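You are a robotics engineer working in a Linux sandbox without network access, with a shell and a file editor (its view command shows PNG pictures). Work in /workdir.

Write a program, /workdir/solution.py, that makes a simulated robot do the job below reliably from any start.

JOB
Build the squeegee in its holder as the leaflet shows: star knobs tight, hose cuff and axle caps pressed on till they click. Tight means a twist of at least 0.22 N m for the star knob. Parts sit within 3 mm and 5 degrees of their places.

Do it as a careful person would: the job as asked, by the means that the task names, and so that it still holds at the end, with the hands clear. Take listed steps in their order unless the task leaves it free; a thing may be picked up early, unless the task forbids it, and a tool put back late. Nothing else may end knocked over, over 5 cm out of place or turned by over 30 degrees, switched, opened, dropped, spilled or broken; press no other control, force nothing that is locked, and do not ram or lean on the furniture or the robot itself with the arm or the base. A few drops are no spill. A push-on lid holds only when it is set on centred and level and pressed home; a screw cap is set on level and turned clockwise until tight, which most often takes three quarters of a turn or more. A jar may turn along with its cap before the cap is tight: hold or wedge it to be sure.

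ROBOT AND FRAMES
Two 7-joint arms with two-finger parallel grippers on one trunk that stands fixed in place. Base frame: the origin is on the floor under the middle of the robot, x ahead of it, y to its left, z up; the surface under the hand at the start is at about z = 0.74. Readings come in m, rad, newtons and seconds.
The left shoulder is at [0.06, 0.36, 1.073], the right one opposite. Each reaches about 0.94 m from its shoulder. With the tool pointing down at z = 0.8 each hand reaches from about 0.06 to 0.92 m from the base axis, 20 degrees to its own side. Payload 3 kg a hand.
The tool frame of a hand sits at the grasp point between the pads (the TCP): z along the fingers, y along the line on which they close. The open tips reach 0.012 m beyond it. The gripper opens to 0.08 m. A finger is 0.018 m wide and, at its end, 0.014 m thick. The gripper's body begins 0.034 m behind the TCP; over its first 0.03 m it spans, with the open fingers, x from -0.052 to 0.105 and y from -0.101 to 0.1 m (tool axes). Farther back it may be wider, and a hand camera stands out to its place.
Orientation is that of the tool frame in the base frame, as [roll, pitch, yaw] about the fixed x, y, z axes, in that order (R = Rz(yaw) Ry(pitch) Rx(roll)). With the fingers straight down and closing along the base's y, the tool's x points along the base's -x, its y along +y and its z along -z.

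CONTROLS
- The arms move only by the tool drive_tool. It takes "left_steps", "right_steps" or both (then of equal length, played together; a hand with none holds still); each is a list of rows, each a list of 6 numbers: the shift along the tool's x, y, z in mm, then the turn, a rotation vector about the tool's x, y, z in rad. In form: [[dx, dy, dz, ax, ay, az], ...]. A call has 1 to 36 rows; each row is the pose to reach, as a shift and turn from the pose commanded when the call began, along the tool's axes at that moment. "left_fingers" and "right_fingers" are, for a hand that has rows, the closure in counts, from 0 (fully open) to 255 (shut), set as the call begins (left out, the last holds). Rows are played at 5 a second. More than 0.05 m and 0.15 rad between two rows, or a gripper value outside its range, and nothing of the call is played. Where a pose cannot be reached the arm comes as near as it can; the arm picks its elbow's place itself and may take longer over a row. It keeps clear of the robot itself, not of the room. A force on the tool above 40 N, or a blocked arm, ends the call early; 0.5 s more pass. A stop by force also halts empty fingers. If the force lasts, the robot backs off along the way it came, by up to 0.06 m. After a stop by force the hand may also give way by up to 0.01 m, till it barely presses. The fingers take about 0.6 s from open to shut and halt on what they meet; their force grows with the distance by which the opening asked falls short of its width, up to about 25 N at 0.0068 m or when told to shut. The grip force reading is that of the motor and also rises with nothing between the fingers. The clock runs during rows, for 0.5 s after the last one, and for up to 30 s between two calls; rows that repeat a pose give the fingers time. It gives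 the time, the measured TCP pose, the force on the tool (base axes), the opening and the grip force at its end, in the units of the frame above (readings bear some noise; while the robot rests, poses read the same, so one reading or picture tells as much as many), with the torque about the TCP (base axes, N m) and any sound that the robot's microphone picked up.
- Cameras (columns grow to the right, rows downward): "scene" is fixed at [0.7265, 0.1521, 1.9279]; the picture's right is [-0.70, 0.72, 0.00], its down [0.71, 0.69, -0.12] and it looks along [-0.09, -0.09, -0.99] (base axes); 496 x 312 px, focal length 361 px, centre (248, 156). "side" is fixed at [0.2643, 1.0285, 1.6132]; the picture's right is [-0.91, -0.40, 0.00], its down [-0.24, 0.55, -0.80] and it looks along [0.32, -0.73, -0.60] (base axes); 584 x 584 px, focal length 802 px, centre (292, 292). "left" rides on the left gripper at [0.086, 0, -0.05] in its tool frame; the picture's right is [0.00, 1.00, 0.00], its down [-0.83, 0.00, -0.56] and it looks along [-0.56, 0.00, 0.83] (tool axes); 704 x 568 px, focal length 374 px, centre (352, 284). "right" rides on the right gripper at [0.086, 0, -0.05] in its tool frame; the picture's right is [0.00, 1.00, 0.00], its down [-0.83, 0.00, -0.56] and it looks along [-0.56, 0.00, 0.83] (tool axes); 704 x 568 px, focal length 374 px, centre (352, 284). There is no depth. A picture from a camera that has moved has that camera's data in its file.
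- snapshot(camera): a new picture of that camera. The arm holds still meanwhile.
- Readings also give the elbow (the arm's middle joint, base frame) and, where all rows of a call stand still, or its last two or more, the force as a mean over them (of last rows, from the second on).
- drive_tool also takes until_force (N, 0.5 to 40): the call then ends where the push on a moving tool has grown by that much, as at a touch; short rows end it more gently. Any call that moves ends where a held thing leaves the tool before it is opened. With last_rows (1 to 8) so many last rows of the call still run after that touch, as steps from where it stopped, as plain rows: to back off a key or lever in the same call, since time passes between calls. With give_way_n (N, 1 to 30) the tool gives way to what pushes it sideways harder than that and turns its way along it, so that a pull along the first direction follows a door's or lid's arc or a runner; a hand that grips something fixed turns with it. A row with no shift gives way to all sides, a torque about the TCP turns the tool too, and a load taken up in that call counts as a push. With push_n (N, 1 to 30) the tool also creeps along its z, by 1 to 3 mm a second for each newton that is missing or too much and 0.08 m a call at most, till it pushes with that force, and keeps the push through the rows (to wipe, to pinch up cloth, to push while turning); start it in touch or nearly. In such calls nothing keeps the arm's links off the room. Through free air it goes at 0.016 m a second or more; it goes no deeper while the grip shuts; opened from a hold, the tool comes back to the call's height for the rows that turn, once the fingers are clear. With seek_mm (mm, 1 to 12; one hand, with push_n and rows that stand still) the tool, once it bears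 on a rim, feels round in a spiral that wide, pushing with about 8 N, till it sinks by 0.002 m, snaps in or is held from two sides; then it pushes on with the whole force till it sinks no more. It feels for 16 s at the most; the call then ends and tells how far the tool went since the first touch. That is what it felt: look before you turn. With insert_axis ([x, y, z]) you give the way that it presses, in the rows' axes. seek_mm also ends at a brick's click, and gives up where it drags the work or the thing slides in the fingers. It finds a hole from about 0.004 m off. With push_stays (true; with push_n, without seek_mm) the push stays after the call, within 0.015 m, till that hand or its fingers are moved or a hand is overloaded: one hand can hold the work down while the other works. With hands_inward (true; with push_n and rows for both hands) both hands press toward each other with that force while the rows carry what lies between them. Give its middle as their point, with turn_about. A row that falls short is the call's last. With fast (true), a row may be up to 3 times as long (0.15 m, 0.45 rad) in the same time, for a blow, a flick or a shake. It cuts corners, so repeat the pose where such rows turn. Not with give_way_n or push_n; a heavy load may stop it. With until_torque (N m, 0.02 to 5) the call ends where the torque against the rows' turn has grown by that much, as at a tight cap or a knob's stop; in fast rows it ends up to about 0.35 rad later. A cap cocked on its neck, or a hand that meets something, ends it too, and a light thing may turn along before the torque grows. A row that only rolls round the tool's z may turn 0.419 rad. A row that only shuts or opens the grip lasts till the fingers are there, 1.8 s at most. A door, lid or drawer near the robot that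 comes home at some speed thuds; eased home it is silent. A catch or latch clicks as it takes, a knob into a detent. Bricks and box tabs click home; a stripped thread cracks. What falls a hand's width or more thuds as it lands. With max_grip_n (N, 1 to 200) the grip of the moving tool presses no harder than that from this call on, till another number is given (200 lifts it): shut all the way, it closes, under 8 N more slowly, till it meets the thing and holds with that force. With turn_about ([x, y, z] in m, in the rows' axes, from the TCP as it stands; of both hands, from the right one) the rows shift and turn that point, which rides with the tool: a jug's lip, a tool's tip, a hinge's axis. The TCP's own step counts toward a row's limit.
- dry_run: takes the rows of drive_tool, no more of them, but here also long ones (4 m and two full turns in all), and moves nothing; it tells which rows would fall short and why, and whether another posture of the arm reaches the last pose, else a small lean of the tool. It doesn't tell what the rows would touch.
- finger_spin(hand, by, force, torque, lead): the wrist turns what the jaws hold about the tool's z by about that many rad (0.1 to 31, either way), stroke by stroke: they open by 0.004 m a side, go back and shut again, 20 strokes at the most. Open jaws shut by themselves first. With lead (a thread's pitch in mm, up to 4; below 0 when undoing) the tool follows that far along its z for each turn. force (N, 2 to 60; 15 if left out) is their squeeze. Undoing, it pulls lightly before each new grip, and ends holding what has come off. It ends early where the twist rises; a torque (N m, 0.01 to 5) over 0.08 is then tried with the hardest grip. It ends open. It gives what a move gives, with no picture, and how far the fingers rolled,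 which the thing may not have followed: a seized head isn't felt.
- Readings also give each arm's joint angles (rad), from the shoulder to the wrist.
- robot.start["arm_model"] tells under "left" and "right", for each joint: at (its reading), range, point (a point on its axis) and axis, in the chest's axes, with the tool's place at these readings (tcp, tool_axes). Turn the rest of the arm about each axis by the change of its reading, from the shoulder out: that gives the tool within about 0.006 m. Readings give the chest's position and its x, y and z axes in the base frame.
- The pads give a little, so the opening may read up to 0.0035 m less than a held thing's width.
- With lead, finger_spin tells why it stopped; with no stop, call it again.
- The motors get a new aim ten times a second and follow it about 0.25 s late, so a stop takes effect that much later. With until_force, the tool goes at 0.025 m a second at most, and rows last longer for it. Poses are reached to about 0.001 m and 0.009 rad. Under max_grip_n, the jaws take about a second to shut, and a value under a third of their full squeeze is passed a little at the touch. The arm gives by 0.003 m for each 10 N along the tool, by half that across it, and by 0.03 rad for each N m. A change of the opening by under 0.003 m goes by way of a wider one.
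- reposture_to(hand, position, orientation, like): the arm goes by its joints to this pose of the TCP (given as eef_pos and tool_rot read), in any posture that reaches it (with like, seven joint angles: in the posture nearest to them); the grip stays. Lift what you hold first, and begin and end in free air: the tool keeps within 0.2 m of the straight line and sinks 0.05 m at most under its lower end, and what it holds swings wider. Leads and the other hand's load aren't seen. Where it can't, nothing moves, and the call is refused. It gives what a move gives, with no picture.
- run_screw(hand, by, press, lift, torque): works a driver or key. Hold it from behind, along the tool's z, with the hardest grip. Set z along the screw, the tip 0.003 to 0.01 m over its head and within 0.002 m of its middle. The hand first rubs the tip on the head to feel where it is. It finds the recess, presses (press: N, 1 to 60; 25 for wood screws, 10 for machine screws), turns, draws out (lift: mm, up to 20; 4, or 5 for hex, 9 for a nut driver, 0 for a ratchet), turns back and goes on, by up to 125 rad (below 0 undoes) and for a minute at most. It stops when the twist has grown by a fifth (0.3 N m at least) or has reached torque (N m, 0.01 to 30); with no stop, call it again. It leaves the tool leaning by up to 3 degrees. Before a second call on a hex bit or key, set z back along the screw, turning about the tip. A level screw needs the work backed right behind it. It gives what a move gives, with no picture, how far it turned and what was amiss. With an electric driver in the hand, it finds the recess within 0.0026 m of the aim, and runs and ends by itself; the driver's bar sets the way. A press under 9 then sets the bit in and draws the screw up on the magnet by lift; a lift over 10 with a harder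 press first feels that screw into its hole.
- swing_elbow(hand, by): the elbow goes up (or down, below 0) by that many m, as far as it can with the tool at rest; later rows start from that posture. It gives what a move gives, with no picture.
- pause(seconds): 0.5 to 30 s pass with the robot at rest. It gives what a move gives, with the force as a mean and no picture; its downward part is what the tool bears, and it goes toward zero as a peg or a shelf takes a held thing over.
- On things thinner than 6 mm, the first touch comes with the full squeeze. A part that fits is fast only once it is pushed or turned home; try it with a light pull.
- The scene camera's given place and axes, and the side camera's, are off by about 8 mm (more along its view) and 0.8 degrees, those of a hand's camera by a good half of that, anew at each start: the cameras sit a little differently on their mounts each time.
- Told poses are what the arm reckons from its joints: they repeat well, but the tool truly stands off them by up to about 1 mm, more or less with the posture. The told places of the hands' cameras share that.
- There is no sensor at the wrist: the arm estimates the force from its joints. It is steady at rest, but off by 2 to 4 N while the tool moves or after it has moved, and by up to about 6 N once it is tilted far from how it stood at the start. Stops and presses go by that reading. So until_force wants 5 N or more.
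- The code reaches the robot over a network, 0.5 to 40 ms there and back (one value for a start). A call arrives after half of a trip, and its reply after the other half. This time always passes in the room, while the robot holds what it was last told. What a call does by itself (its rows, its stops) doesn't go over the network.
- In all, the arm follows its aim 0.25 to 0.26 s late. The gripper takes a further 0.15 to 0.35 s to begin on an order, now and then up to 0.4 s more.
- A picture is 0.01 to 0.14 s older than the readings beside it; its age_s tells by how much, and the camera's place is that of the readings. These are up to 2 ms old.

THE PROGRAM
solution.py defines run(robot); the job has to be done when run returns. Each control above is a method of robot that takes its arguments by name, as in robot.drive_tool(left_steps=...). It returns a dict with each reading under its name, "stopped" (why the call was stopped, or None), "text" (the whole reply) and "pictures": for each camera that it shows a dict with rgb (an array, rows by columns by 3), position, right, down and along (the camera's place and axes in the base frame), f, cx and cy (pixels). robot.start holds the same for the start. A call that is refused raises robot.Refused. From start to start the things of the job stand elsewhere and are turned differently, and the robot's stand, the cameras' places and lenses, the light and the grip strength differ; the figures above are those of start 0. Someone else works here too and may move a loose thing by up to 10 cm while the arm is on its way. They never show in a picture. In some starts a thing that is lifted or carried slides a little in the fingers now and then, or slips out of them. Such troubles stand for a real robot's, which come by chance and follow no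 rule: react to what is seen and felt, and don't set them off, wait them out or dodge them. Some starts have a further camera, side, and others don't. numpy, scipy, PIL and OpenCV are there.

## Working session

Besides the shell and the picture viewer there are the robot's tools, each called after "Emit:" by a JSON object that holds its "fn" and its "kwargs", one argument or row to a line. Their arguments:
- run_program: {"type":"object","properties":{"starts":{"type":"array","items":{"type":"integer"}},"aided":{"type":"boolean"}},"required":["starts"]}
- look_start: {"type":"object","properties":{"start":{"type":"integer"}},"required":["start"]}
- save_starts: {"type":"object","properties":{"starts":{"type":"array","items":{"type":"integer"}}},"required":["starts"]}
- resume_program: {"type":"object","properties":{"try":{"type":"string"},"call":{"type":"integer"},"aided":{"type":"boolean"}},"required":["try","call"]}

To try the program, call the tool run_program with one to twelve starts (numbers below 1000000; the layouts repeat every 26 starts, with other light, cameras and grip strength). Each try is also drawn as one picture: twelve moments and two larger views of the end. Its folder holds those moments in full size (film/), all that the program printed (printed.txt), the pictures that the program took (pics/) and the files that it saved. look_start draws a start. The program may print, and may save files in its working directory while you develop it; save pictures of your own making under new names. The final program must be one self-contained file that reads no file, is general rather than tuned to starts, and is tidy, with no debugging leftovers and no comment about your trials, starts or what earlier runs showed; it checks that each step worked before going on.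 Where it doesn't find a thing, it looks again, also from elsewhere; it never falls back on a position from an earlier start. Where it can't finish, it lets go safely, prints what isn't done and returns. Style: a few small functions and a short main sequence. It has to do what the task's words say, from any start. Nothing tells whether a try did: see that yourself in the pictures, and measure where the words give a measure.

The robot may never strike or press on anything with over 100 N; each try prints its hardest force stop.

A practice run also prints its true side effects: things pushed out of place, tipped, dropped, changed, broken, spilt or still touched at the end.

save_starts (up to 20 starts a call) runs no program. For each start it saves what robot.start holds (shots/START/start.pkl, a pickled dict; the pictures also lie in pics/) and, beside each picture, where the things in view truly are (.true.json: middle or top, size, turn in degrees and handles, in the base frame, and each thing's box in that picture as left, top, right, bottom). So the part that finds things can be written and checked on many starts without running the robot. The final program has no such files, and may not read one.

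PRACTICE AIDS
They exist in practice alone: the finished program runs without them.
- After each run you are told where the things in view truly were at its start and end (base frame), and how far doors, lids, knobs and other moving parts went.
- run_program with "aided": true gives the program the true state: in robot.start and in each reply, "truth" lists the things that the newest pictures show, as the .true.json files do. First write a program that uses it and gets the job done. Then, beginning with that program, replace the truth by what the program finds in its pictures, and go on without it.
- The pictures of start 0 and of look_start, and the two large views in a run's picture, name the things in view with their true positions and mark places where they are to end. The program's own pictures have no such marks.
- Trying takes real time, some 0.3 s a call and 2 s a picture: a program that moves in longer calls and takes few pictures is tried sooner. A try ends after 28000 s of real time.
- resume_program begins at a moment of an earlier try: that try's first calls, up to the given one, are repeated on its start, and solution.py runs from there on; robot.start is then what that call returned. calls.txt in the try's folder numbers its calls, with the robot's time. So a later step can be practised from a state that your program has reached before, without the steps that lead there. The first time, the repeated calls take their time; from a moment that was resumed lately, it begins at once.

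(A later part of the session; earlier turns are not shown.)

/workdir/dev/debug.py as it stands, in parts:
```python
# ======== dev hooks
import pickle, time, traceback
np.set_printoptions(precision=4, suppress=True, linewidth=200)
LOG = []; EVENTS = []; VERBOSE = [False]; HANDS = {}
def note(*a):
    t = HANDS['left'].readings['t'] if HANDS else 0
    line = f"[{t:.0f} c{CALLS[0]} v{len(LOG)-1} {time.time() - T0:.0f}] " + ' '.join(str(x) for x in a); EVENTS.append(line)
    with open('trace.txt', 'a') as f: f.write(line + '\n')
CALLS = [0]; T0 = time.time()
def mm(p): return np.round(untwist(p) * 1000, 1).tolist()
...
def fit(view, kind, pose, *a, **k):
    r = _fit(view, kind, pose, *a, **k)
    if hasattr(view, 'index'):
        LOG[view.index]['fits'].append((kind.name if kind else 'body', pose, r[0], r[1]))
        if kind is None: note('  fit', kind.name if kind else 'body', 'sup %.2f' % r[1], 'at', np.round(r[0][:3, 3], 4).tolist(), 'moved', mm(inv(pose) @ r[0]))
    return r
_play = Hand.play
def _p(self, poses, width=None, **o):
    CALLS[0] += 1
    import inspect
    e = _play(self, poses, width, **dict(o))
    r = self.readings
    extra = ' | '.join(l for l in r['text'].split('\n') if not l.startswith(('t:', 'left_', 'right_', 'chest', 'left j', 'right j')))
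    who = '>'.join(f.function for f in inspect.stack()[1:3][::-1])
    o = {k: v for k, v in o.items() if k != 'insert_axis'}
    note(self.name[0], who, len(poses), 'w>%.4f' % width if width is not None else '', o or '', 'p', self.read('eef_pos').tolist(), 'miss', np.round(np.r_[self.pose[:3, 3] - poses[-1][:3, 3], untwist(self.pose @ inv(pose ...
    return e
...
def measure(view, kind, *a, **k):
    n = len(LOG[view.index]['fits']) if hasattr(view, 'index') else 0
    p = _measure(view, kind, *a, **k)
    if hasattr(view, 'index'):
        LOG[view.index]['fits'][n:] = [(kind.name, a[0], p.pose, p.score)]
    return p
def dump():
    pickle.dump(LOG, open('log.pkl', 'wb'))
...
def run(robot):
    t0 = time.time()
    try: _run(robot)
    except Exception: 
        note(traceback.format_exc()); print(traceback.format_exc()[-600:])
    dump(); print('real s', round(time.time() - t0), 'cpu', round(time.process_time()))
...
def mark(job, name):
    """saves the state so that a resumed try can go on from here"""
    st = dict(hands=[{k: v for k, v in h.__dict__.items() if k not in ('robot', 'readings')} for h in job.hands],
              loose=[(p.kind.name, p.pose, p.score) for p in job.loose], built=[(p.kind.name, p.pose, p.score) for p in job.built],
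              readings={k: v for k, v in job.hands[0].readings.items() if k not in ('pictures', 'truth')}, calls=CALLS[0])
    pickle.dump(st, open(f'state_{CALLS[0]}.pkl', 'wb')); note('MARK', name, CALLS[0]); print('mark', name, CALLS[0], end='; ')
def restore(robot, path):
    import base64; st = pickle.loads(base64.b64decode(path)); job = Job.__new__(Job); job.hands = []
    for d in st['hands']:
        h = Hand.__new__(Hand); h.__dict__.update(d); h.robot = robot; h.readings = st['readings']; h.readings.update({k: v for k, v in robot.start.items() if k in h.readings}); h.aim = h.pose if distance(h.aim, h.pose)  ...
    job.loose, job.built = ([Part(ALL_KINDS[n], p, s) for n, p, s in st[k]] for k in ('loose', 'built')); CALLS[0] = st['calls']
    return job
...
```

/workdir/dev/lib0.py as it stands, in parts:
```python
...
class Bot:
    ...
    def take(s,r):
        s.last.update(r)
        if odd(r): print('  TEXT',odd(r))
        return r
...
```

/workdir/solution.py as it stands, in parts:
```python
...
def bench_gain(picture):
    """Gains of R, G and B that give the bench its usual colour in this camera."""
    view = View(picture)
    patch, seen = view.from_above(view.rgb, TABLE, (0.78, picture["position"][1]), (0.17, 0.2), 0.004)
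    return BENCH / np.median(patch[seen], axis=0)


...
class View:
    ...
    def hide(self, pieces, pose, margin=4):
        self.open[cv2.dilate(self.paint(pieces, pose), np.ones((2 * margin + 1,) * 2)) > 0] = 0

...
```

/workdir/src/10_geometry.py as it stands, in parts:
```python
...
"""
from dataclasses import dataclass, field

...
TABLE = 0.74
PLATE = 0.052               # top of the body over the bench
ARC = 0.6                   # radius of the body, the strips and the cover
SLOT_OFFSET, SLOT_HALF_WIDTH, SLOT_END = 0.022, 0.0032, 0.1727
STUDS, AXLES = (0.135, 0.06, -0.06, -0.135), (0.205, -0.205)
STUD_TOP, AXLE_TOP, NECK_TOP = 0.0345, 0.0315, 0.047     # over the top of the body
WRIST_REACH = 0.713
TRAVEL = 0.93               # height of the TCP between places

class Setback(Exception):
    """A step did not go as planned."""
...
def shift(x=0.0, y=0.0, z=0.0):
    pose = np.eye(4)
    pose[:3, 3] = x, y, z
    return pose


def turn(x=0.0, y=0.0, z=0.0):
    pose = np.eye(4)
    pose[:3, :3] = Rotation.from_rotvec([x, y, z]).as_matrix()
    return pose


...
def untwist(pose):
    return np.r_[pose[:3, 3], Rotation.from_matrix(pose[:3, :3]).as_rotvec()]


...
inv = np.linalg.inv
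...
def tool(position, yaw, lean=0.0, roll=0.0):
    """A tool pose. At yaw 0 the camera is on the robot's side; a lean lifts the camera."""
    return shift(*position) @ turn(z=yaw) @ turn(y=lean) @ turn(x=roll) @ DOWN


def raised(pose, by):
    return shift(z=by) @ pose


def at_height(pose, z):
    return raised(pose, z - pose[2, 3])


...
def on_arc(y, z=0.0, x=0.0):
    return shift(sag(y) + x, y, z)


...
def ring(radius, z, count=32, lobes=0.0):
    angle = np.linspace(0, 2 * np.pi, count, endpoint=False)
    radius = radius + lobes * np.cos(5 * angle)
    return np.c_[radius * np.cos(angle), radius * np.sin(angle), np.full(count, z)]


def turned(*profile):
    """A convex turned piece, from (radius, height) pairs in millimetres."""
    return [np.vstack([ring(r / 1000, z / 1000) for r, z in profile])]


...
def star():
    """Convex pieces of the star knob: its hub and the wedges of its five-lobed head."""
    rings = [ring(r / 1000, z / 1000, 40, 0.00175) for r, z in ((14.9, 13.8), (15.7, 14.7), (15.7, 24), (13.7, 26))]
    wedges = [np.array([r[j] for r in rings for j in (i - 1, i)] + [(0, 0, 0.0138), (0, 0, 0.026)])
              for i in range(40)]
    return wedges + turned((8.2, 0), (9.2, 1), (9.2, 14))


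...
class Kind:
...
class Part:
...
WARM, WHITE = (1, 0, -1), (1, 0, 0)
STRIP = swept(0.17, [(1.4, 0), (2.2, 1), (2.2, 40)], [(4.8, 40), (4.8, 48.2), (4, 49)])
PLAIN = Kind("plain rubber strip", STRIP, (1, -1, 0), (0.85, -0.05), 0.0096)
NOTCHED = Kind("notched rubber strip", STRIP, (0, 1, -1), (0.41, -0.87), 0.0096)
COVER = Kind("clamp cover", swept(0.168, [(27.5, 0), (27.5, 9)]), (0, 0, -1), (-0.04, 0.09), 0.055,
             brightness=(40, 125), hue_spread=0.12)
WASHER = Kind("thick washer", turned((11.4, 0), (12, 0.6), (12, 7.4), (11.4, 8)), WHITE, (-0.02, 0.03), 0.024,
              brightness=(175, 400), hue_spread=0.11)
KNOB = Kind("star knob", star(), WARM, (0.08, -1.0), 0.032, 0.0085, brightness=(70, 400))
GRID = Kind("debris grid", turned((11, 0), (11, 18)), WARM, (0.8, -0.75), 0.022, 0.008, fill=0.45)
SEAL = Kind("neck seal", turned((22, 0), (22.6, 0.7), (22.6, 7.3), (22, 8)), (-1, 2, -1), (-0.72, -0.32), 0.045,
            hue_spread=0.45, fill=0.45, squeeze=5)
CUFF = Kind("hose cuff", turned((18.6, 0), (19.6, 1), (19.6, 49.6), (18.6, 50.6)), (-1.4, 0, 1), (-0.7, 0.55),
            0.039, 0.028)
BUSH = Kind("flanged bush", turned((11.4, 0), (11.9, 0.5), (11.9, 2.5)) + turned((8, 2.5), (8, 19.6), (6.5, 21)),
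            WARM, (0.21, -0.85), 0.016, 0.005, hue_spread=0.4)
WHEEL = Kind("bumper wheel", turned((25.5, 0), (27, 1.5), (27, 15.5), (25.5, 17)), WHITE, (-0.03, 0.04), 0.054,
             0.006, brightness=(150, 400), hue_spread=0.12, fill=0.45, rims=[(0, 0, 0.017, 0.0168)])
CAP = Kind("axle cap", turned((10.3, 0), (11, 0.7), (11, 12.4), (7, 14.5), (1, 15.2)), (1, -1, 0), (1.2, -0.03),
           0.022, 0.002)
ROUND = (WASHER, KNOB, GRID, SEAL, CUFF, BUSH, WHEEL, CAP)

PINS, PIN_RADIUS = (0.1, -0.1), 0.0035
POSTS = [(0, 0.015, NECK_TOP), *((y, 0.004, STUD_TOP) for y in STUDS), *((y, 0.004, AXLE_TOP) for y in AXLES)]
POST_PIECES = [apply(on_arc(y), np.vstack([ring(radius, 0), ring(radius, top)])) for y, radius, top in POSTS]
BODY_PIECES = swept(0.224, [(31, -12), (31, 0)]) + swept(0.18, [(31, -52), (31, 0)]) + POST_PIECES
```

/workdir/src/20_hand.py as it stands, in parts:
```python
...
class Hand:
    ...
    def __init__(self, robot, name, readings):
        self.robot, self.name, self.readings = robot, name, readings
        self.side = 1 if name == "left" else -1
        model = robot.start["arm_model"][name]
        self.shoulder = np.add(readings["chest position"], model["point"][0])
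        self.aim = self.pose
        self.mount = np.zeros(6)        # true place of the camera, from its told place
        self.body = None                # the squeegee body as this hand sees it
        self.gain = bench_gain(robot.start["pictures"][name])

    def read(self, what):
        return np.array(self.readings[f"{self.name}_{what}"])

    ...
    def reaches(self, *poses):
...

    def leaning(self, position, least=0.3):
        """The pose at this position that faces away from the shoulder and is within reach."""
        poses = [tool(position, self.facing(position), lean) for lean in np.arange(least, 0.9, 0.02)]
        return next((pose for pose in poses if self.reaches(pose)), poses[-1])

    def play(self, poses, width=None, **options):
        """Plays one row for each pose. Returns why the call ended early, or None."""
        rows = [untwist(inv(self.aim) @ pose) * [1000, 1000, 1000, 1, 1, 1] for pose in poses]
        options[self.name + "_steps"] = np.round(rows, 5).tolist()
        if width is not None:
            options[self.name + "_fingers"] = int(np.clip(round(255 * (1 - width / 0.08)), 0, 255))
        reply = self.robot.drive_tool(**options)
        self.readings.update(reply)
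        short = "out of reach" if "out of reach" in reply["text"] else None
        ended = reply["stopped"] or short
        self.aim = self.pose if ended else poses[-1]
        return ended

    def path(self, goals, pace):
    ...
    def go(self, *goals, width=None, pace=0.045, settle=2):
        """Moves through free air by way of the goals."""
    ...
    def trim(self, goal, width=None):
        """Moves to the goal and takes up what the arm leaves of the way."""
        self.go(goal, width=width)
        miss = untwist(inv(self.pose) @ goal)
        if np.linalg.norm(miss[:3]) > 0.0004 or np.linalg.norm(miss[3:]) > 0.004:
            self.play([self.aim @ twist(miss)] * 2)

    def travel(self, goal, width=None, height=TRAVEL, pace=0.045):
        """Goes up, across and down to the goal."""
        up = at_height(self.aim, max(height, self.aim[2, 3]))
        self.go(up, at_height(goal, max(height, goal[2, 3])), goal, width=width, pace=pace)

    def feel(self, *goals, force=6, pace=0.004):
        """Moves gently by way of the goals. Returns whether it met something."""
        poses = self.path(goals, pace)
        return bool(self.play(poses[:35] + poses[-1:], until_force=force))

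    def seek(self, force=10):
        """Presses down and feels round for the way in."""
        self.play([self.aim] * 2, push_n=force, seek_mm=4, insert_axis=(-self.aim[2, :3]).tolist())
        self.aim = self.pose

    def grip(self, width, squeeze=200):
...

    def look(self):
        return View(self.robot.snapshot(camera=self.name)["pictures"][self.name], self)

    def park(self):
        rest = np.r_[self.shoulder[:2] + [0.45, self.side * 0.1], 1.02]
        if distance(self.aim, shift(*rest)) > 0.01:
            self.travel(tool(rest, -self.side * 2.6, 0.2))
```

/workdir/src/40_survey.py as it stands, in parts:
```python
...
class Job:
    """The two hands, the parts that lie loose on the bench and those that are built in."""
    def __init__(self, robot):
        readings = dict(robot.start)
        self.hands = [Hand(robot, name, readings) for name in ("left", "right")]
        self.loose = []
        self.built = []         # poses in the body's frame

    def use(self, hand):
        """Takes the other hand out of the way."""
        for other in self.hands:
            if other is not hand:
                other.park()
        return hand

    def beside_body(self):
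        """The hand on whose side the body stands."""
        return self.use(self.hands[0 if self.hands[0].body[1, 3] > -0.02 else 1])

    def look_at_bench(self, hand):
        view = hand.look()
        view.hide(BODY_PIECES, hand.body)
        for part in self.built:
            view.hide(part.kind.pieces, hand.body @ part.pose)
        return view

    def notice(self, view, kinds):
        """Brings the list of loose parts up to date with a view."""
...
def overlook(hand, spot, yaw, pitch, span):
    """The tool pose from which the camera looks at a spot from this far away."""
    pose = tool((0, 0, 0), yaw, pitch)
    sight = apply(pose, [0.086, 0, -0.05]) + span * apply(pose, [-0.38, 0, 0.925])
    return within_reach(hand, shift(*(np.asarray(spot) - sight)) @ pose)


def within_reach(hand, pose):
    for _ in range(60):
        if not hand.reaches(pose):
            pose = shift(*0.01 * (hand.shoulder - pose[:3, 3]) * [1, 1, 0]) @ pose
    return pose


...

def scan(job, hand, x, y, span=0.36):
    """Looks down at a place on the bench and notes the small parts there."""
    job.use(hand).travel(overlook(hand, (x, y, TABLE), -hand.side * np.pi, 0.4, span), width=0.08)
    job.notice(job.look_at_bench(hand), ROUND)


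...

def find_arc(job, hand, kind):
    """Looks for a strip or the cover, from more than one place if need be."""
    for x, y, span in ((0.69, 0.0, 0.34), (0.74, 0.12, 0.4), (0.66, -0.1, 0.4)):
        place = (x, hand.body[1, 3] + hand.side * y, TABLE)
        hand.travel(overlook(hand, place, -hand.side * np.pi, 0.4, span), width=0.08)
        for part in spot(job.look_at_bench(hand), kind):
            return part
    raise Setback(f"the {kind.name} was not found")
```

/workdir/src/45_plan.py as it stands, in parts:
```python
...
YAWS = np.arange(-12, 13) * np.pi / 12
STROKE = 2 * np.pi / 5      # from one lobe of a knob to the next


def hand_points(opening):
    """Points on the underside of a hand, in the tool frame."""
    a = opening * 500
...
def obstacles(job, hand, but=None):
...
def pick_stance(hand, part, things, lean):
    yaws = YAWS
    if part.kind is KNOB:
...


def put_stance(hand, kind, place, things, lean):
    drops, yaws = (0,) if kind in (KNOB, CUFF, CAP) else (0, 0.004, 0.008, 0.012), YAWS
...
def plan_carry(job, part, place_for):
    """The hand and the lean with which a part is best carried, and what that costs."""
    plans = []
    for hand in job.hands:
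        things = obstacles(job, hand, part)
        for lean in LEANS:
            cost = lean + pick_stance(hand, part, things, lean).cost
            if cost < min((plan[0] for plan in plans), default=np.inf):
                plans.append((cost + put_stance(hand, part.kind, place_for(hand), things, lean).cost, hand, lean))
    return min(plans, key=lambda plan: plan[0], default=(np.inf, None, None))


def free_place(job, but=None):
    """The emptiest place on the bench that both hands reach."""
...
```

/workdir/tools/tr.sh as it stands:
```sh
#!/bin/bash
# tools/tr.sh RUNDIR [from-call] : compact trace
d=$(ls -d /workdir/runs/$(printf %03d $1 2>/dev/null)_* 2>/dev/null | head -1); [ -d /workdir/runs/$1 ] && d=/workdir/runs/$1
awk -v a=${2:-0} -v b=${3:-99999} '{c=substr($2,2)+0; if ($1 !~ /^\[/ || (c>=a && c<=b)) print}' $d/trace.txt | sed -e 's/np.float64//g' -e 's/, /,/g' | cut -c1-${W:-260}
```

```bash
cd /workdir; head -18 /tmp/mon.txt | tr '\n' ';'; echo; W=210 tools/tr.sh 018_start1 30 44 | grep -v "  fit"; echo; W=210 tools/tr.sh 018_start3 30 | grep -v "  fit" | head -8;  grep -hE "held|seated|stopped short" runs/018_start[45678]/trace.txt | cut -c1-170
```

```text
15:20:33 251 1 0.04;15:20:53 235 1 0.03;15:21:13 219 1 0.02;15:21:33 540 9 0.01;15:21:53 566 9 0.15;15:22:13 638 9 0.19;15:22:33 836 17 0.50;15:22:53 962 17 0.51;15:23:13 981 17 0.45;15:23:33 965 17 2.84;15:23:53 965 17 2.68;15:24:13 900 16 2.21;15:24:34 886 15 2.38;15:24:54 850 15 1.70;15:25:14 803 14 1.22;15:25:34 756 13 0.87;15:25:54 784 13 0.62;15:26:14 724 12 0.45;
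[74 c30 v11 135] l travel>go 10   p [0.5099,0.4597,1.0203] miss [-0.1,-0.3,0.3,2.4,-0.9,-4.3] F [1.0,-2.5,0.8] T [0.12,0.06,-0.06] w 0.0799 0.1 
[78 c31 v11 139] r travel>go 14 w>0.0800  p [0.6267,-0.0501,1.0004] miss [-0.1,0.3,-0.0,-3.3,2.0,-1.4] F [0.9,-0.3,-0.1] T [0.09,-0.07,-0.06] w 0.0799 0.1 
[82 c33 v12 145] r travel>go 18 w>0.0800  p [0.5986,-0.1306,0.8587] miss [-0.3,0.6,0.0,1.9,0.9,2.7] F [1.5,1.4,-0.3] T [0.12,0.04,0.04] w 0.0799 0.1 
[84 c35 v13 148] r pick_arc>go 5 w>0.0300  p [0.5996,-0.1294,0.8179] miss [0.2,0.3,0.7,1.9,0.9,-0.3] F [0.2,-0.7,-0.3] T [0.13,-0.18,-0.07] w 0.0302 0.1 
[86 c36 v13 150] r pick_arc>feel 8  {'until_force': 6} p [0.5989,-0.1293,0.793] miss [-0.5,0.4,0.8,1.9,0.9,-0.3] F [0.5,-0.2,0.4] T [0.26,0.1,0.1] w 0.0302 0.1 
[87 c37 v13 152] r pick_arc>grip 1 w>0.0000 {'max_grip_n': 200} p [0.5989,-0.1294,0.7928] miss [-0.5,0.3,0.6,2.3,-1.2,-2.3] F [0.5,0.1,1.1] T [0.21,0.09,0.04] w 0.0091 38.6 
[91 c38 v13 157] r travel>go 15   p [0.79,-0.1489,0.8544] miss [-0.4,0.6,0.6,0.4,-0.1,0.3] F [0.7,-0.7,-0.8] T [0.29,0.09,-0.13] w 0.0091 39.5 
[91 c39 v14 159] held [2.9,0.3,-0.1,-49.6,13.0,7.1] off [-2.3,-3.6,51.8,11.7,45.7,-3.5]
[92 c40 v14 161] r trim>go 3   p [0.79,-0.1462,0.8491] miss [-0.2,0.0,-0.2,-0.2,-0.9,-2.6] F [0.2,0.6,-1.1] T [0.23,-0.03,0.07] w 0.0091 39.4 
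[94 c41 v14 164] r fit_strip>feel 18  {'until_force': 6} p [0.7898,-0.1451,0.8444] miss [-0.5,-0.4,39.3,25.5,0.2,-6.5] F [-0.3,1.6,-0.2] T [-0.19,0.08,-0.09] w 0.0091 39.1 stopped in row 5 (right hand): the for
[94 c41 v14 164] stopped short [0.2,0.9,42.7,25.5,0.3,-6.5]
[95 c42 v14 166] r fit_strip>grip 1 w>0.0171 {'max_grip_n': 200} p [0.7899,-0.1458,0.8444] miss [0.1,-0.7,0.0,-0.2,1.0,7.0] F [-0.2,1.1,0.6] T [0.06,-0.09,0.07] w 0.0171 0.0 
[96 c43 v14 168] r fit_strip>go 4   p [0.7898,-0.1464,0.8938] miss [0.0,-1.3,-0.6,0.0,0.0,7.0] F [0.7,0.7,1.6] T [0.11,-0.01,-0.05] w 0.0171 0.0 
[96 c44 v15 169] seated 0.028228171343433642 [-0.5,0.1,6.7,12.9,-12.1,0.4]
[96 c44 v15 169] MARK plain 44

[75 c30 v11 141] l travel>go 14 w>0.0800  p [0.627,0.0999,1.0006] miss [0.2,0.3,0.2,0.5,1.0,-1.8] F [2.6,1.1,-0.2] T [-0.1,0.18,-0.19] w 0.08 0.0 
[80 c32 v12 148] l travel>go 18 w>0.0800  p [0.6081,0.1974,0.8587] miss [0.1,0.1,-0.0,1.7,-1.9,-2.3] F [1.0,-1.4,0.8] T [0.13,-0.01,-0.06] w 0.08 0.0 
[81 c34 v13 153] l pick_arc>go 4 w>0.0300  p [0.6082,0.1973,0.8175] miss [0.0,0.1,0.2,1.4,-3.9,0.2] F [3.9,-0.9,-1.0] T [0.2,0.26,-0.06] w 0.0296 0.2 
[83 c35 v13 155] l pick_arc>feel 8  {'until_force': 6} p [0.6084,0.1969,0.8012] miss [0.2,-0.3,8.9,1.2,-4.9,0.2] F [1.5,-0.9,1.6] T [0.11,0.09,0.08] w 0.0296 0.1 stopped in row 7 (left hand): the force on the t
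[83 c35 v13 155] Traceback (most recent call last):
  File "solution.py",line 1099,in run
    try: _run(robot)
         ~~~~^^^^^^^
[91 c38 v14 149] held [0.5, -0.2, -1.0, -14.3, -14.5, -8.2] off [1.1, -1.4, 52.8, -31.3, -16.1, 1.1]
[99 c44 v15 161] seated 0.7225130890052356 [-0.4, -0.9, -1.5, -11.4, -9.0, -6.1]
[118 c53 v18 183] held [0.3, -0.0, 0.1, -10.9, -2.4, -7.7] off [-0.0, -0.6, 53.0, -37.6, -13.4, -0.6]
[125 c59 v19 197] seated 0.6750626582041722 [-0.2, -1.6, -1.5, -10.8, -11.5, -2.3]
[166 c76 v23 246] held [-0.7, -0.0, 2.1, -1.9, -3.8, -1.4] tilt 0.3
[89 c38 v14 160] held [-0.8, -0.1, 0.6, 5.7, -7.8, -2.2] off [-0.1, -0.1, 51.9, -24.3, 11.4, 4.1]
[98 c44 v15 176] seated 0.7083333333333334 [-0.8, 0.4, -0.7, -6.9, 11.4, -1.5]
[115 c53 v18 200] held [0.4, 0.1, -1.2, 4.3, -4.6, -4.5] off [-1.9, -1.5, 51.3, -25.1, 4.9, 1.5]
[124 c59 v19 216] seated 0.7862903225806451 [-0.8, -0.3, -1.1, -9.0, 17.0, -4.5]
[164 c76 v23 268] held [-0.6, 0.5, 0.7, 9.1, 8.0, 0.8] tilt 0.0
[91 c39 v14 146] held [-0.1, 0.9, -0.4, 14.1, -0.6, 8.9] off [-0.1, 0.2, 52.2, 29.3, -14.0, -6.0]
[100 c45 v15 159] seated 0.6236177663103575 [-1.1, 0.7, -1.6, 6.5, 14.5, 0.8]
[122 c56 v19 186] held [-0.0, -0.9, -0.7, -56.6, 53.0, 5.0] off [1.4, -2.3, 48.2, -22.8, 50.4, -37.4]
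[130 c62 v20 201] seated 0.5934065934065934 [-0.0, 1.4, -1.5, 8.3, -7.4, 5.8]
[177 c83 v26 262] held [0.3, -0.1, 0.6, -21.1, 6.6, 2.2] tilt 0.0
[89 c38 v14 164] held [-0.3, 0.3, 0.7, 5.3, -8.7, 0.8] off [-1.9, 0.0, 51.1, -37.9, 8.1, -8.5]
[97 c43 v15 179] seated 0.6138996138996139 [-0.7, -0.4, -1.5, -15.1, 0.4, -5.4]
[120 c54 v19 211] held [-0.9, 0.3, -1.0, -4.7, -1.6, -0.7] off [-0.7, -0.1, 52.4, -31.8, -10.1, -6.8]
[127 c60 v20 224] seated 0.6694008129514194 [0.5, -0.9, -1.4, -11.1, -4.1, -4.4]
[167 c77 v24 276] held [-0.4, 0.3, 0.5, -5.7, -2.1, 7.4] tilt 0.02
[89 c39 v14 141] held [0.6, 0.4, -0.3, 5.0, 0.7, 3.2] off [1.4, -0.4, 51.3, 26.7, -6.3, -5.5]
[98 c45 v15 155] seated 0.6254980079681275 [-1.0, 0.4, -0.5, 8.9, 24.2, -0.8]
[118 c54 v18 180] held [-0.4, -0.8, 0.1, 2.9, 2.3, 0.6] off [-0.7, 0.8, 52.1, 23.4, -2.7, -1.4]
[126 c60 v19 196] seated 0.7091836734693877 [-0.6, 1.2, -1.6, 10.0, 0.0, 4.0]
[166 c77 v23 246] held [0.1, -0.1, 1.5, -12.5, 4.1, 3.8] tilt 0.0
[174 c80 v23 260] stopped short [0.2, 0.0, 1.5, 3.9, -1.6, -0.4]
```

```bash
cd /workdir
python3 - <<'E'
import re
s=open('src/10_geometry.py').read()
s=s.replace("from dataclasses import dataclass, field","from dataclasses import dataclass, field, replace")
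s=s.replace("KNOB = Kind(\"star knob\", star(), WARM, (0.08, -1.0), 0.032,","KNOB = Kind(\"star knob\", star(), WARM, (0.08, -1.0), 0.034,")
s=s.replace("ROUND = (WASHER, KNOB, GRID, SEAL, CUFF, BUSH, WHEEL, CAP)\n","""ROUND = (WASHER, KNOB, GRID, SEAL, CUFF, BUSH, WHEEL, CAP)
# What still shows of a part that is sunk into the body, and the part that marks another's post.
SHOWING = {PLAIN: STRIP[18:], NOTCHED: STRIP[18:], GRID: turned((11, 10), (11, 18))}
GUIDES = {KNOB: WASHER, CUFF: SEAL, WHEEL: BUSH, CAP: WHEEL}
""")
open('src/10_geometry.py','w').write(s)

s=open('src/20_hand.py').read()
s=s.replace('''        self.gain = bench_gain(robot.start["pictures"][name])
''','''        self.gain = bench_gain(robot.start["pictures"][name])
        self.source = None              # the pose in which it took what it holds
        self.clicked = False
''')
a=s.index('    def leaning('); b=s.index('    def play(')
s=s[:a]+s[b:]
s=s.replace('''        reply = self.robot.drive_tool(**options)
        self.readings.update(reply)
''','''        try:
            reply = self.robot.drive_tool(**options)
        except self.robot.Refused as refusal:
            raise Setback(f"a move was refused: {refusal}") from refusal
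        self.readings.update(reply)
        self.clicked |= "click" in reply["text"]
''')
s=s.replace('''        """Presses down and feels round for the way in."""
        self.play([self.aim] * 2, push_n=force, seek_mm=4, insert_axis=(-self.aim[2, :3]).tolist())
        self.aim = self.pose
''','''        """Presses down and feels round for the way in. Returns whether it found one."""
        ended = self.play([self.aim] * 2, push_n=force, seek_mm=4, insert_axis=(-self.aim[2, :3]).tolist())
        self.aim = self.pose
        return bool(ended)
''')
s=s.replace('''    def look(self):''','''    def take(self, kind, squeeze):
        """Shuts the fingers on a part and checks that they hold it."""
        self.grip(0, squeeze)
        if not -0.005 < self.width - kind.grip_width < 0.006:
            raise Setback(f"the fingers missed the {kind.name}")
        self.source, self.clicked = self.aim, False

    def let_go(self, play=0.008):
        self.grip(self.width + play)
        self.source = None
        self.go(raised(self.aim, 0.05))

    def look(self):''')
open('src/20_hand.py','w').write(s)

s=open('src/40_survey.py').read()
s=s.replace('''        self.built = []         # poses in the body's frame
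''','''        self.built = []         # poses in the body's frame
        self.missed = None      # where the part now in work was last seen
''')
s=s.replace('''def scan(job, hand, x, y, span=0.36):
    """Looks down at a place on the bench and notes the small parts there."""
    job.use(hand).travel(overlook(hand, (x, y, TABLE), -hand.side * np.pi, 0.4, span), width=0.08)
    job.notice(job.look_at_bench(hand), ROUND)
''','''def scan(job, hand, x, y, span=0.36):
    """Looks down at a place on the bench and notes the small parts there."""
    job.use(hand).travel(overlook(hand, (x, y, TABLE), -hand.side * np.pi, 0.4, span), width=0.08)
    job.notice(job.look_at_bench(hand), ROUND)
''')
s=s.replace('''def find_arc(''','''def find_round(job, kind):
    """The leftmost loose part of a kind; looks all over the bench while none is known."""
    places = [(x, side * y) for x in (0.72, 0.9) for y in (0.3, 0.05, 0.52) for side in (1, -1)]
    while not (parts := [part for part in job.loose if part.kind is kind]):
        if not places:
            raise Setback(f"no {kind.name} was found")
        x, y = places.pop(0)
        scan(job, job.hands[int(y < 0)], x, y, 0.28)
    return max(parts, key=lambda part: part.pose[1, 3])


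def find_arc(''')
open('src/40_survey.py','w').write(s)
E
cat > src/48_check.py <<'E'


# ---------------------------------------------------------------- checking

def in_fingers(hand, view, kind, held, spread):
    """Measures how a part sits in the fingers; one that has slid is not used as it is."""
    part = measure(view, kind, hand.pose @ held, spread, hand.pose)
    slip = untwist(inv(hand.pose) @ part.pose @ inv(held))
    if part.score < 0.1 or np.linalg.norm(slip[:3]) > 0.0028 or np.linalg.norm(slip[3:]) > 0.045:
        raise Setback(f"the {kind.name} has slid in the fingers")
    view.hide(kind.pieces, part.pose)
    return inv(hand.pose) @ part.pose


def on_body(view, hand, kind, seat, spread):
    """Measures a part at its seat, leaving out the post that stands up through it."""
    for y, radius, top in POSTS:
        rim = seat[2, 3] + kind.height
        if kind in ROUND and kind not in (KNOB, CAP) and abs(y - seat[1, 3]) < 0.01 and rim < top:
            view.hide([np.vstack([ring(radius, rim), ring(radius, top + 0.008 * (y == 0))])], hand.body @ on_arc(y), 2)
    return measure(view, replace(kind, pieces=SHOWING[kind]) if kind in SHOWING else kind, hand.body @ seat, spread)


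def is_seated(hand, kind, seat):
    spread = (0.001, 0.001, 0.005, 0.02, 0.02, 0.2) if kind in ROUND else (0.001, 0.002, 0.02, 0.1, 0.02, 0.004)
    part = on_body(hand.look(), hand, kind, seat, spread)
    off = untwist(inv(hand.body @ seat) @ part.pose)
    return part.score > 0.25 and off[2] < 0.0035 and abs(off[3]) < (0.08 if kind in ROUND else 0.03)


def leave_seated(hand, kind, seat, play):
    """Lets go and looks; a part that is not home is taken up again."""
    pose, source = hand.aim, hand.source
    hand.let_go(play)
    if not is_seated(hand, kind, seat):
        hand.feel(pose)
        hand.take(kind, kind.squeeze)
        hand.source = source
        raise Setback(f"the {kind.name} did not go home")
E
cat > src/50_arcs.py <<'E'


# ---------------------------------------------------------------- the strips and the cover

OVER_NECK = NECK_TOP + 0.012


def arc_grip(hand, y, z, depth, lean=0.0, roll=0.0):
    """The tool's pose in an arc's frame, closing across it with the camera toward its end."""
    y *= hand.side
    return (on_arc(y, z) @ turn(z=-np.arcsin(y / ARC)) @ turn(y=-roll)
            @ tool((0, 0, 0), -hand.side * np.pi / 2, lean) @ shift(z=-depth))


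def pick_arc(job, hand, part, grip, opening, squeeze=200):
    """Looks at a long part from close by and grips it. Returns how it is held."""
    hand.travel(within_reach(hand, part.pose @ arc_grip(hand, 0.098, part.kind.height + 0.07, 0)), width=0.08)
    part = measure(job.look_at_bench(hand), part.kind, part.pose)
    if part.score < 0.35:
        raise Setback(f"the {part.kind.name} is not where it was")
    hand.go(raised(part.pose @ grip, 0.07), raised(part.pose @ grip, 0.025), width=opening)
    if hand.feel(part.pose @ grip):
        raise Setback(f"the fingers struck the {part.kind.name}")
    hand.take(part.kind, squeeze)
    return inv(hand.pose) @ part.pose


def fit_strip(job, kind, seat):
    """Lowers a strip into its slot, one end first. A far slot needs a slanting grip."""
    hand = job.beside_body()
    grip, short, squeeze = arc_grip(hand, 0.098, 0.0445, 0.008), 0.001, 200
    if not hand.reaches(hand.body @ seat @ grip):
        grip, short, squeeze = arc_grip(hand, 0.098, 0.0445, 0.0092, roll=0.7), 0.016, 12
    held = pick_arc(job, hand, find_arc(job, hand, kind), grip, 0.03, squeeze)
    nose_down = turn(x=-0.03 * hand.side)
    hand.travel(raised(hand.body @ seat @ nose_down @ inv(held), 0.052), height=TRAVEL - 0.024, pace=0.03)
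    view = hand.look()
    held = in_fingers(hand, view, kind, held, (0.005, 0.0004, 0.003, 0.04, 0.05, 0.008))
    body, support = fit(view, None, hand.body, (0.001, 0.001, 0.0003, 0, 0, 0.004), reaches=(4, 2), edges=slot_edges)
    goal = (body if support > 0.35 else hand.body) @ seat
    hand.trim(raised(goal @ nose_down @ inv(held), 0.048))
    goal = goal @ inv(held)
    hand.feel(raised(hand.aim, -0.018), raised(goal, 0.02), raised(goal, short), pace=0.003)
    if hand.pose[2, 3] > goal[2, 3] + 0.028:
        raise Setback(f"the {kind.name} did not enter its slot")
    leave_seated(hand, kind, seat, 0.008)


def draw_cover(hand, cover):
    """Draws the cover clear of the body with one finger in its middle hole."""
    pose = tool(cover.pose[:3, 3] + [0, 0, 0.0045], 0, -0.2, hand.side * 0.12) @ shift(0, hand.side * 0.0468, -0.012)
    hand.travel(raised(pose, 0.02), width=0.08)
    if not hand.feel(pose):
        hand.feel(shift(hand.body[0, 3] - 0.155 - cover.pose[0, 3]) @ pose, force=15, pace=0.005)
    hand.go(raised(hand.aim, 0.03), settle=0)


def fit_cover(job, kind, seat):
    """Lowers the cover over the neck. Over a far body it is held tilted and slides the last bit."""
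    hand = job.beside_body()
    cover = find_arc(job, hand, kind)
    if cover.pose[0, 3] > hand.body[0, 3] - 0.138:
        draw_cover(hand, cover)
        cover = find_arc(job, hand, kind)
    if cover.pose[0, 3] > hand.body[0, 3] - 0.138:
        raise Setback("the cover lies too near the body")
    grips = [arc_grip(hand, 0, 0.0005 + 0.009 * (np.cos(lean) - np.sin(lean)), 0.003, lean)
             for lean in (0, -0.12, -0.24, -0.35)]
    ways = [(raised(hand.body @ seat, 0 if tilt < 0.07 else 0.025) @ turn(y=-tilt), grip)
            for tilt in np.arange(0, 0.6, 0.02) for grip in grips]
    goal, grip = next((way for way in ways if hand.reaches(way[0] @ way[1])), ways[-1])
    held = pick_arc(job, hand, cover, grip, 0.075)
    hand.travel(at_height(goal, TABLE + PLATE + OVER_NECK) @ inv(held), height=TRAVEL - 0.03, pace=0.03)
    held = in_fingers(hand, hand.look(), kind, held, (0.0005, 0.0004, 0.001, 0.03, 0.1, 0.008))
    hand.trim(at_height(goal, TABLE + PLATE + NECK_TOP + 0.006) @ inv(held))
    hand.feel(goal @ inv(held), pace=0.002)
    if (hand.pose @ held)[2, 3] > goal[2, 3] + 0.005:
        raise Setback("the cover did not go over the studs")
    leave_seated(hand, kind, seat, 0.015)
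E
cat > src/60_round.py <<'E'


# ---------------------------------------------------------------- the round parts

def pick_round(job, hand, part, lean):
    """Looks at a round part from close by and grips it. Returns how it is held."""
    kind = part.kind
    stance = pick_stance(hand, part, obstacles(job, hand, part), lean)
    job.loose.remove(part)
    job.missed = part.pose[:2, 3]
    job.use(hand).travel(raised(stance.pose, 0.045), width=stance.opening)
    part = measure(job.look_at_bench(hand), kind, part.pose)
    part.pose = at_height(part.pose, TABLE)
    stance = pick_stance(hand, part, obstacles(job, hand), lean)
    if part.score < 0.3 or stance.pose is None:
        raise Setback(f"a {kind.name} is not where it was")
    hand.trim(raised(stance.pose, kind.height - kind.grip_height + 0.004), width=stance.opening)
    if hand.feel(stance.pose) and hand.pose[2, 3] > stance.pose[2, 3] + 0.003:
        raise Setback(f"the fingers struck something by the {kind.name}")
    hand.take(kind, kind.squeeze)
    held = inv(hand.pose) @ part.pose
    return shift(y=-held[1, 3]) @ held


def hand_over(job, part):
    """Moves a part to the middle of the bench, where both hands reach it."""
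    place = free_place(job, part)
    _, hand, lean = plan_carry(job, part, lambda hand: place)
    held = pick_round(job, hand, part, lean)
    stance = put_stance(hand, part.kind, place, obstacles(job, hand), lean)
    hand.travel(raised(stance.pose, 0.01), pace=0.035)
    hand.feel(raised(stance.pose, -0.001), pace=0.002)
    part.pose = at_height(hand.pose @ held, TABLE)
    hand.let_go()
    job.loose.append(part)


def post_place(job, hand, view, kind, seat):
    """Where a seat is, corrected by the part that is already on its post."""
    for part in job.built:
        if part.kind is GUIDES.get(kind) and abs(part.pose[1, 3] - seat[1, 3]) < 0.01:
            seen = on_body(view, hand, part.kind, part.pose, (0.002, 0.002, 0.0005, 0, 0, 0))
            if seen.score > 0.4:
                return at_height(seen.pose, (hand.body @ seat)[2, 3])
    return hand.body @ seat


def bring(job, kind, seat):
    """Fetches a part and holds it just over its post. Returns the hand, the grip and the stance."""
    part = find_round(job, kind)
    if plan_carry(job, part, lambda hand: hand.body @ seat)[0] > 2.5:
        hand_over(job, part)
    _, hand, lean = plan_carry(job, part, lambda hand: hand.body @ seat)
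    held = pick_round(job, hand, part, lean)
    place, things = hand.body @ seat, obstacles(job, hand)
    stance = put_stance(hand, kind, place, things, lean)
    rise = things[np.linalg.norm(things[:, :2] - place[:2, 3], axis=1) < 0.002, 3].max() - place[2, 3]
    back = -kind.radius * stance.pose[:2, 0] * (kind in GUIDES)
    hand.travel(shift(*back, max(rise + 0.012, OVER_NECK - seat[2, 3]) - stance.drop) @ stance.pose, pace=0.035)
    view = hand.look()
    held = in_fingers(hand, view, kind, held, (0.002, 0.0006, 0.002, 0.005, 0.02, 0.02))
    place = raised(post_place(job, hand, view, kind, seat), stance.drop)
    stance.pose = shift(*(place[:3, 3] - (stance.pose @ held)[:3, 3])) @ stance.pose
    hand.trim(raised(stance.pose, rise + 0.003 - stance.drop))
    return hand, held, stance


def lower(hand, kind, goal, slack):
    """Lowers the held part to within the slack of its goal, feeling for the hole where it bears."""
    for _ in range(3):
        hand.feel(at_height(hand.aim, goal[2, 3]), pace=0.002)
        if hand.pose[2, 3] < goal[2, 3] + slack or hand.clicked:
            return
        if not hand.seek():
            break
    raise Setback(f"the {kind.name} did not go on")


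def fit_loose(job, kind, seat):
    """Sets on a part that only has to rest on its seat."""
    hand, _, stance = bring(job, kind, seat)
    lower(hand, kind, stance.pose, 0.0025)
    leave_seated(hand, kind, seat, 0.006)


def fit_snap(job, kind, seat):
    """Sets a part on and presses, harder each time, till it clicks."""
    hand, _, stance = bring(job, kind, seat)
    lower(hand, kind, stance.pose, 0.007)
    for force in (12, 20, 28, 34):
        if not hand.clicked:
            hand.feel(raised(hand.aim, -0.018), force=force, pace=0.0015)
    if not hand.clicked:
        raise Setback(f"the {kind.name} did not click")
    hand.let_go()


def screw_down(hand, axis):
    """Turns the held knob stroke by stroke till a fresh grip can't turn it. Returns whether so."""
    start, floor = raised(hand.aim, -0.001), hand.aim[2, 3] - 0.0075

    def swung(angles):
        return [axis @ turn(z=-angle) @ inv(axis) @ at_height(start, max(floor, start[2, 3] - angle * LEAD))
                for angle in angles]

    for _ in range(50):
        tight = hand.play(swung([0, 0, *np.linspace(0, STROKE, 10)]), 0, until_torque=TIGHT)
        angle = -untwist(hand.aim @ inv(start))[5]
        if tight and angle < 0.2 and start[2, 3] < floor + 0.002:
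            return True
        start = at_height(start, max(floor, start[2, 3] - angle * LEAD))
        hand.play([hand.aim] * 2 + swung(np.linspace(angle, 0, 4)[1:]), 0.045, fast=True)
    return False


def fit_knob(job, kind, seat):
    hand, held, stance = bring(job, kind, seat)
    hand.feel(raised(stance.pose, 0.003), pace=0.002)
    if not screw_down(hand, shift(*(hand.pose @ held)[:3, 3])):
        hand.grip(0)
        raise Setback("a star knob did not tighten")
    leave_seated(hand, kind, seat, 0.01)
E
cat > src/80_run.py <<'E'


# ---------------------------------------------------------------- the job

STEPS = [(fit_strip, PLAIN, shift(-SLOT_OFFSET, 0, -0.04)),
         (fit_strip, NOTCHED, shift(SLOT_OFFSET, 0, -0.04)),
         (fit_cover, COVER, shift(z=0.009)),
         *((fit_loose, WASHER, on_arc(y, 0.018)) for y in STUDS),
         *((fit_knob, KNOB, on_arc(y, 0.026)) for y in STUDS),
         (fit_loose, GRID, shift(z=0.037)),
         (fit_loose, SEAL, shift(z=0.018)),
         (fit_snap, CUFF, shift(z=0.026)),
         *((fit_loose, BUSH, on_arc(y, 0.0)) for y in AXLES),
         *((fit_loose, WHEEL, on_arc(y, 0.0025)) for y in AXLES),
         *((fit_snap, CAP, on_arc(y, 0.021)) for y in AXLES)]


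def put_back(hand):
    """Sets what the hand still holds down where it came from, and lifts the hand clear."""
    if hand.source is not None and hand.width > 0.003:
        hand.feel(raised(hand.aim, 0.01), force=30)
        if not hand.feel(at_height(hand.aim, max(hand.aim[2, 3], TRAVEL - 0.03)), force=15):
            hand.travel(raised(hand.source, 0.02), pace=0.03)
            hand.feel(raised(hand.source, -0.002), pace=0.002)
    hand.let_go()


def recover(job):
    """Frees the hands and looks again where the part in work was last seen."""
    for hand in job.hands:
        try:
            if hand.source is not None or hand.aim[2, 3] < TRAVEL:
                put_back(hand)
        except Setback:
            hand.let_go()
    if job.missed is not None:
        scan(job, job.hands[int(job.missed[1] < 0)], *job.missed, 0.28)


def attempt(job, step, *details, tries=6):
    """Does one step, beginning it afresh after a setback. Returns whether it worked."""
    for _ in range(tries):
        job.missed = None
        try:
            step(job, *details)
            return True
        except Setback as setback:
            print(f"Setback: {setback}.")
        with suppress(Setback):
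            recover(job)
    return False


def build(job):
    for step, kind, seat in STEPS[len(job.built):]:
        if not attempt(job, step, kind, seat):
            return
        job.built.append(Part(kind, seat))


def run(robot):
    job = Job(robot)
    if attempt(job, survey):
        build(job)
    for hand in job.hands:
        with suppress(Setback):
            hand.park()
    left = [kind.name for _, kind, _ in STEPS[len(job.built):]]
    print("Not done: " + ", ".join(left) if left else "The squeegee is built.")
E
python3 - <<'E'
s=open('/workdir/src/10_geometry.py').read()
s=s.replace("from dataclasses import","from contextlib import suppress\nfrom dataclasses import")
s=s.replace("WRIST_REACH = 0.713\n","""STROKE = 2 * np.pi / 5      # from one lobe of a knob to the next
LEAD = 0.00125 / 2 / np.pi  # how far a knob sinks for each radian
TIGHT = 0.4                 # N m: the 0.22 asked for, and the error of the reading
WRIST_REACH = 0.713
""")
open('/workdir/src/10_geometry.py','w').write(s)
s=open('/workdir/src/45_plan.py').read()
s=s.replace("STROKE = 2 * np.pi / 5      # from one lobe of a knob to the next\n","")
s=s.replace("""    return min(plans, key=lambda plan: plan[0], default=(np.inf, None, None))
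""","""    return min(plans, key=lambda plan: plan[0], default=(np.inf, None, None))
""")
open('/workdir/src/45_plan.py','w').write(s)
E
grep -n "Refused" -r dev runs/003_start0/solution.py | head -3
```

```text
(no output)
```

```bash
cd /workdir; python3 - <<'E'
s=open('src/45_plan.py').read()
s=s.replace('''    return min(plans, key=lambda plan: plan[0], default=(np.inf, None, None))
''','''    return min(plans, key=lambda plan: plan[0], default=(np.inf, None, None))
''')
open('src/45_plan.py','w').write(s)
s=open('src/60_round.py').read()
s=s.replace('''def pick_round(job, hand, part, lean):
    """Looks at a round part from close by and grips it. Returns how it is held."""
    kind = part.kind
    stance = pick_stance(hand, part, obstacles(job, hand, part), lean)
    job.loose.remove(part)
    job.missed = part.pose[:2, 3]
''','''def pick_round(job, part, place_for):
    """Looks at a round part from close by and grips it.

    Returns the hand, how it holds the part, and its stance at the place where the part is to go.
    """
    kind = part.kind
    cost, hand, lean = plan_carry(job, part, place_for)
    job.loose.remove(part)
    job.missed = part.pose[:2, 3]
    if cost == np.inf:
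        raise Setback(f"a {kind.name} is out of reach")
    stance = pick_stance(hand, part, obstacles(job, hand), lean)
''')
s=s.replace('''    return shift(y=-held[1, 3]) @ held
''','''    return hand, shift(y=-held[1, 3]) @ held, put_stance(hand, kind, place_for(hand), obstacles(job, hand), lean)
''')
s=s.replace('''    _, hand, lean = plan_carry(job, part, lambda hand: place)
    held = pick_round(job, hand, part, lean)
    stance = put_stance(hand, part.kind, place, obstacles(job, hand), lean)
''','''    hand, held, stance = pick_round(job, part, lambda hand: place)
''')
s=s.replace('''    _, hand, lean = plan_carry(job, part, lambda hand: hand.body @ seat)
    held = pick_round(job, hand, part, lean)
    place, things = hand.body @ seat, obstacles(job, hand)
    stance = put_stance(hand, kind, place, things, lean)
''','''    hand, held, stance = pick_round(job, part, lambda hand: hand.body @ seat)
    place, things = hand.body @ seat, obstacles(job, hand)
''')
open('src/60_round.py','w').write(s)

s=open('dev/debug.py').read()
s=s.replace("    e = _play(self, poses, width, **dict(o))\n","    try: e = _play(self, poses, width, **dict(o))\n    except Setback as x: note('REFUSED', x); raise\n")
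s=s.replace("import pickle, time, traceback","import pickle, time, traceback, os, builtins")
s=s.replace("print('mark', name, CALLS[0], end='; ')","")
s=s.replace("note('MARK', name, CALLS[0]); ","note('MARK', name, CALLS[0]); dump()")
s=s.replace("    job.loose, job.built =","    job.missed = None\n    for h in job.hands: h.__dict__.setdefault('source', None); h.__dict__.setdefault('clicked', False)\n    job.loose, job.built =")
s=s.replace("def run(robot):\n    t0","def print(*a, **k):\n    note('PRINT', *a); builtins.print(*a, **k)\ndef run(robot):\n    t0")
s=s.replace("note(traceback.format_exc()); print(traceback.format_exc()[-600:])","note(traceback.format_exc()); builtins.print(traceback.format_exc()[-400:])")
s+='''START = os.getcwd().split('start')[-1]
_attempt = attempt
SKIP = []; TRUST = []
def attempt(job, step, *a, **k):
    name = a[0].name if a else 'survey'
    if a and a[0] in SKIP: return True
    note('STEP', len(job.built), name)
    if a: mark(job, f'before {len(job.built)} {name}')
    r = _attempt(job, step, *a, **k)
    if not a: note('LOOSE', len(job.loose), [(p.kind.name.split()[-1], *np.round(p.pose[:2, 3] * 1000).astype(int).tolist(), round(float(p.score), 2)) for p in job.loose])
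    return r
_in_fingers = in_fingers
def in_fingers(hand, view, kind, held, spread):
    try: return _in_fingers(hand, view, kind, held, spread)
    finally:
        _, _, p, sc = LOG[view.index]['fits'][-1]; note('HELD', kind.name, round(float(sc), 2), mm(inv(hand.pose) @ p @ inv(held)))
_on_body = on_body
def on_body(view, hand, kind, seat, spread):
    p = _on_body(view, hand, kind, seat, spread); note('ONBODY', LOG[view.index]['tag'], kind.name, round(float(p.score), 2), mm(inv(hand.body @ seat) @ p.pose)); return p
_is_seated = is_seated
def is_seated(hand, kind, seat):
    r = _is_seated(hand, kind, seat)
    if not r: note('NOT SEATED', kind.name)
    return r or kind in TRUST
_plan_carry = plan_carry
def plan_carry(job, part, place_for):
    r = _plan_carry(job, part, place_for); note('PLAN', part.kind.name, np.round(part.pose[:2, 3], 3), round(r[0], 2), r[1] and r[1].name, r[2] and round(r[2], 2)); return r
'''
open('dev/debug.py','w').write(s)
E
cat > build.sh <<'E'
#!/bin/bash
# build.sh final | build.sh [before-hooks file] ; DEV='python line' is appended after the hooks
cd /workdir
if [ "$1" = final ]; then cat src/*.py > solution.py
else cat src/*.py "$@" dev/debug.py > solution.py; echo "$DEV" >> solution.py; fi
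python3 -m py_compile solution.py
E
DEV='SKIP += [KNOB]; TRUST += [COVER, *ROUND]' ./build.sh; python3 -m pyflakes solution.py 2>/dev/null | grep -v redefinition | head; tail -3 solution.py
```

```text
def plan_carry(job, part, place_for):
    r = _plan_carry(job, part, place_for); note('PLAN', part.kind.name, np.round(part.pose[:2, 3], 3), round(r[0], 2), r[1] and r[1].name, r[2] and round(r[2], 2)); return r
SKIP += [KNOB]; TRUST += [COVER, *ROUND]
```

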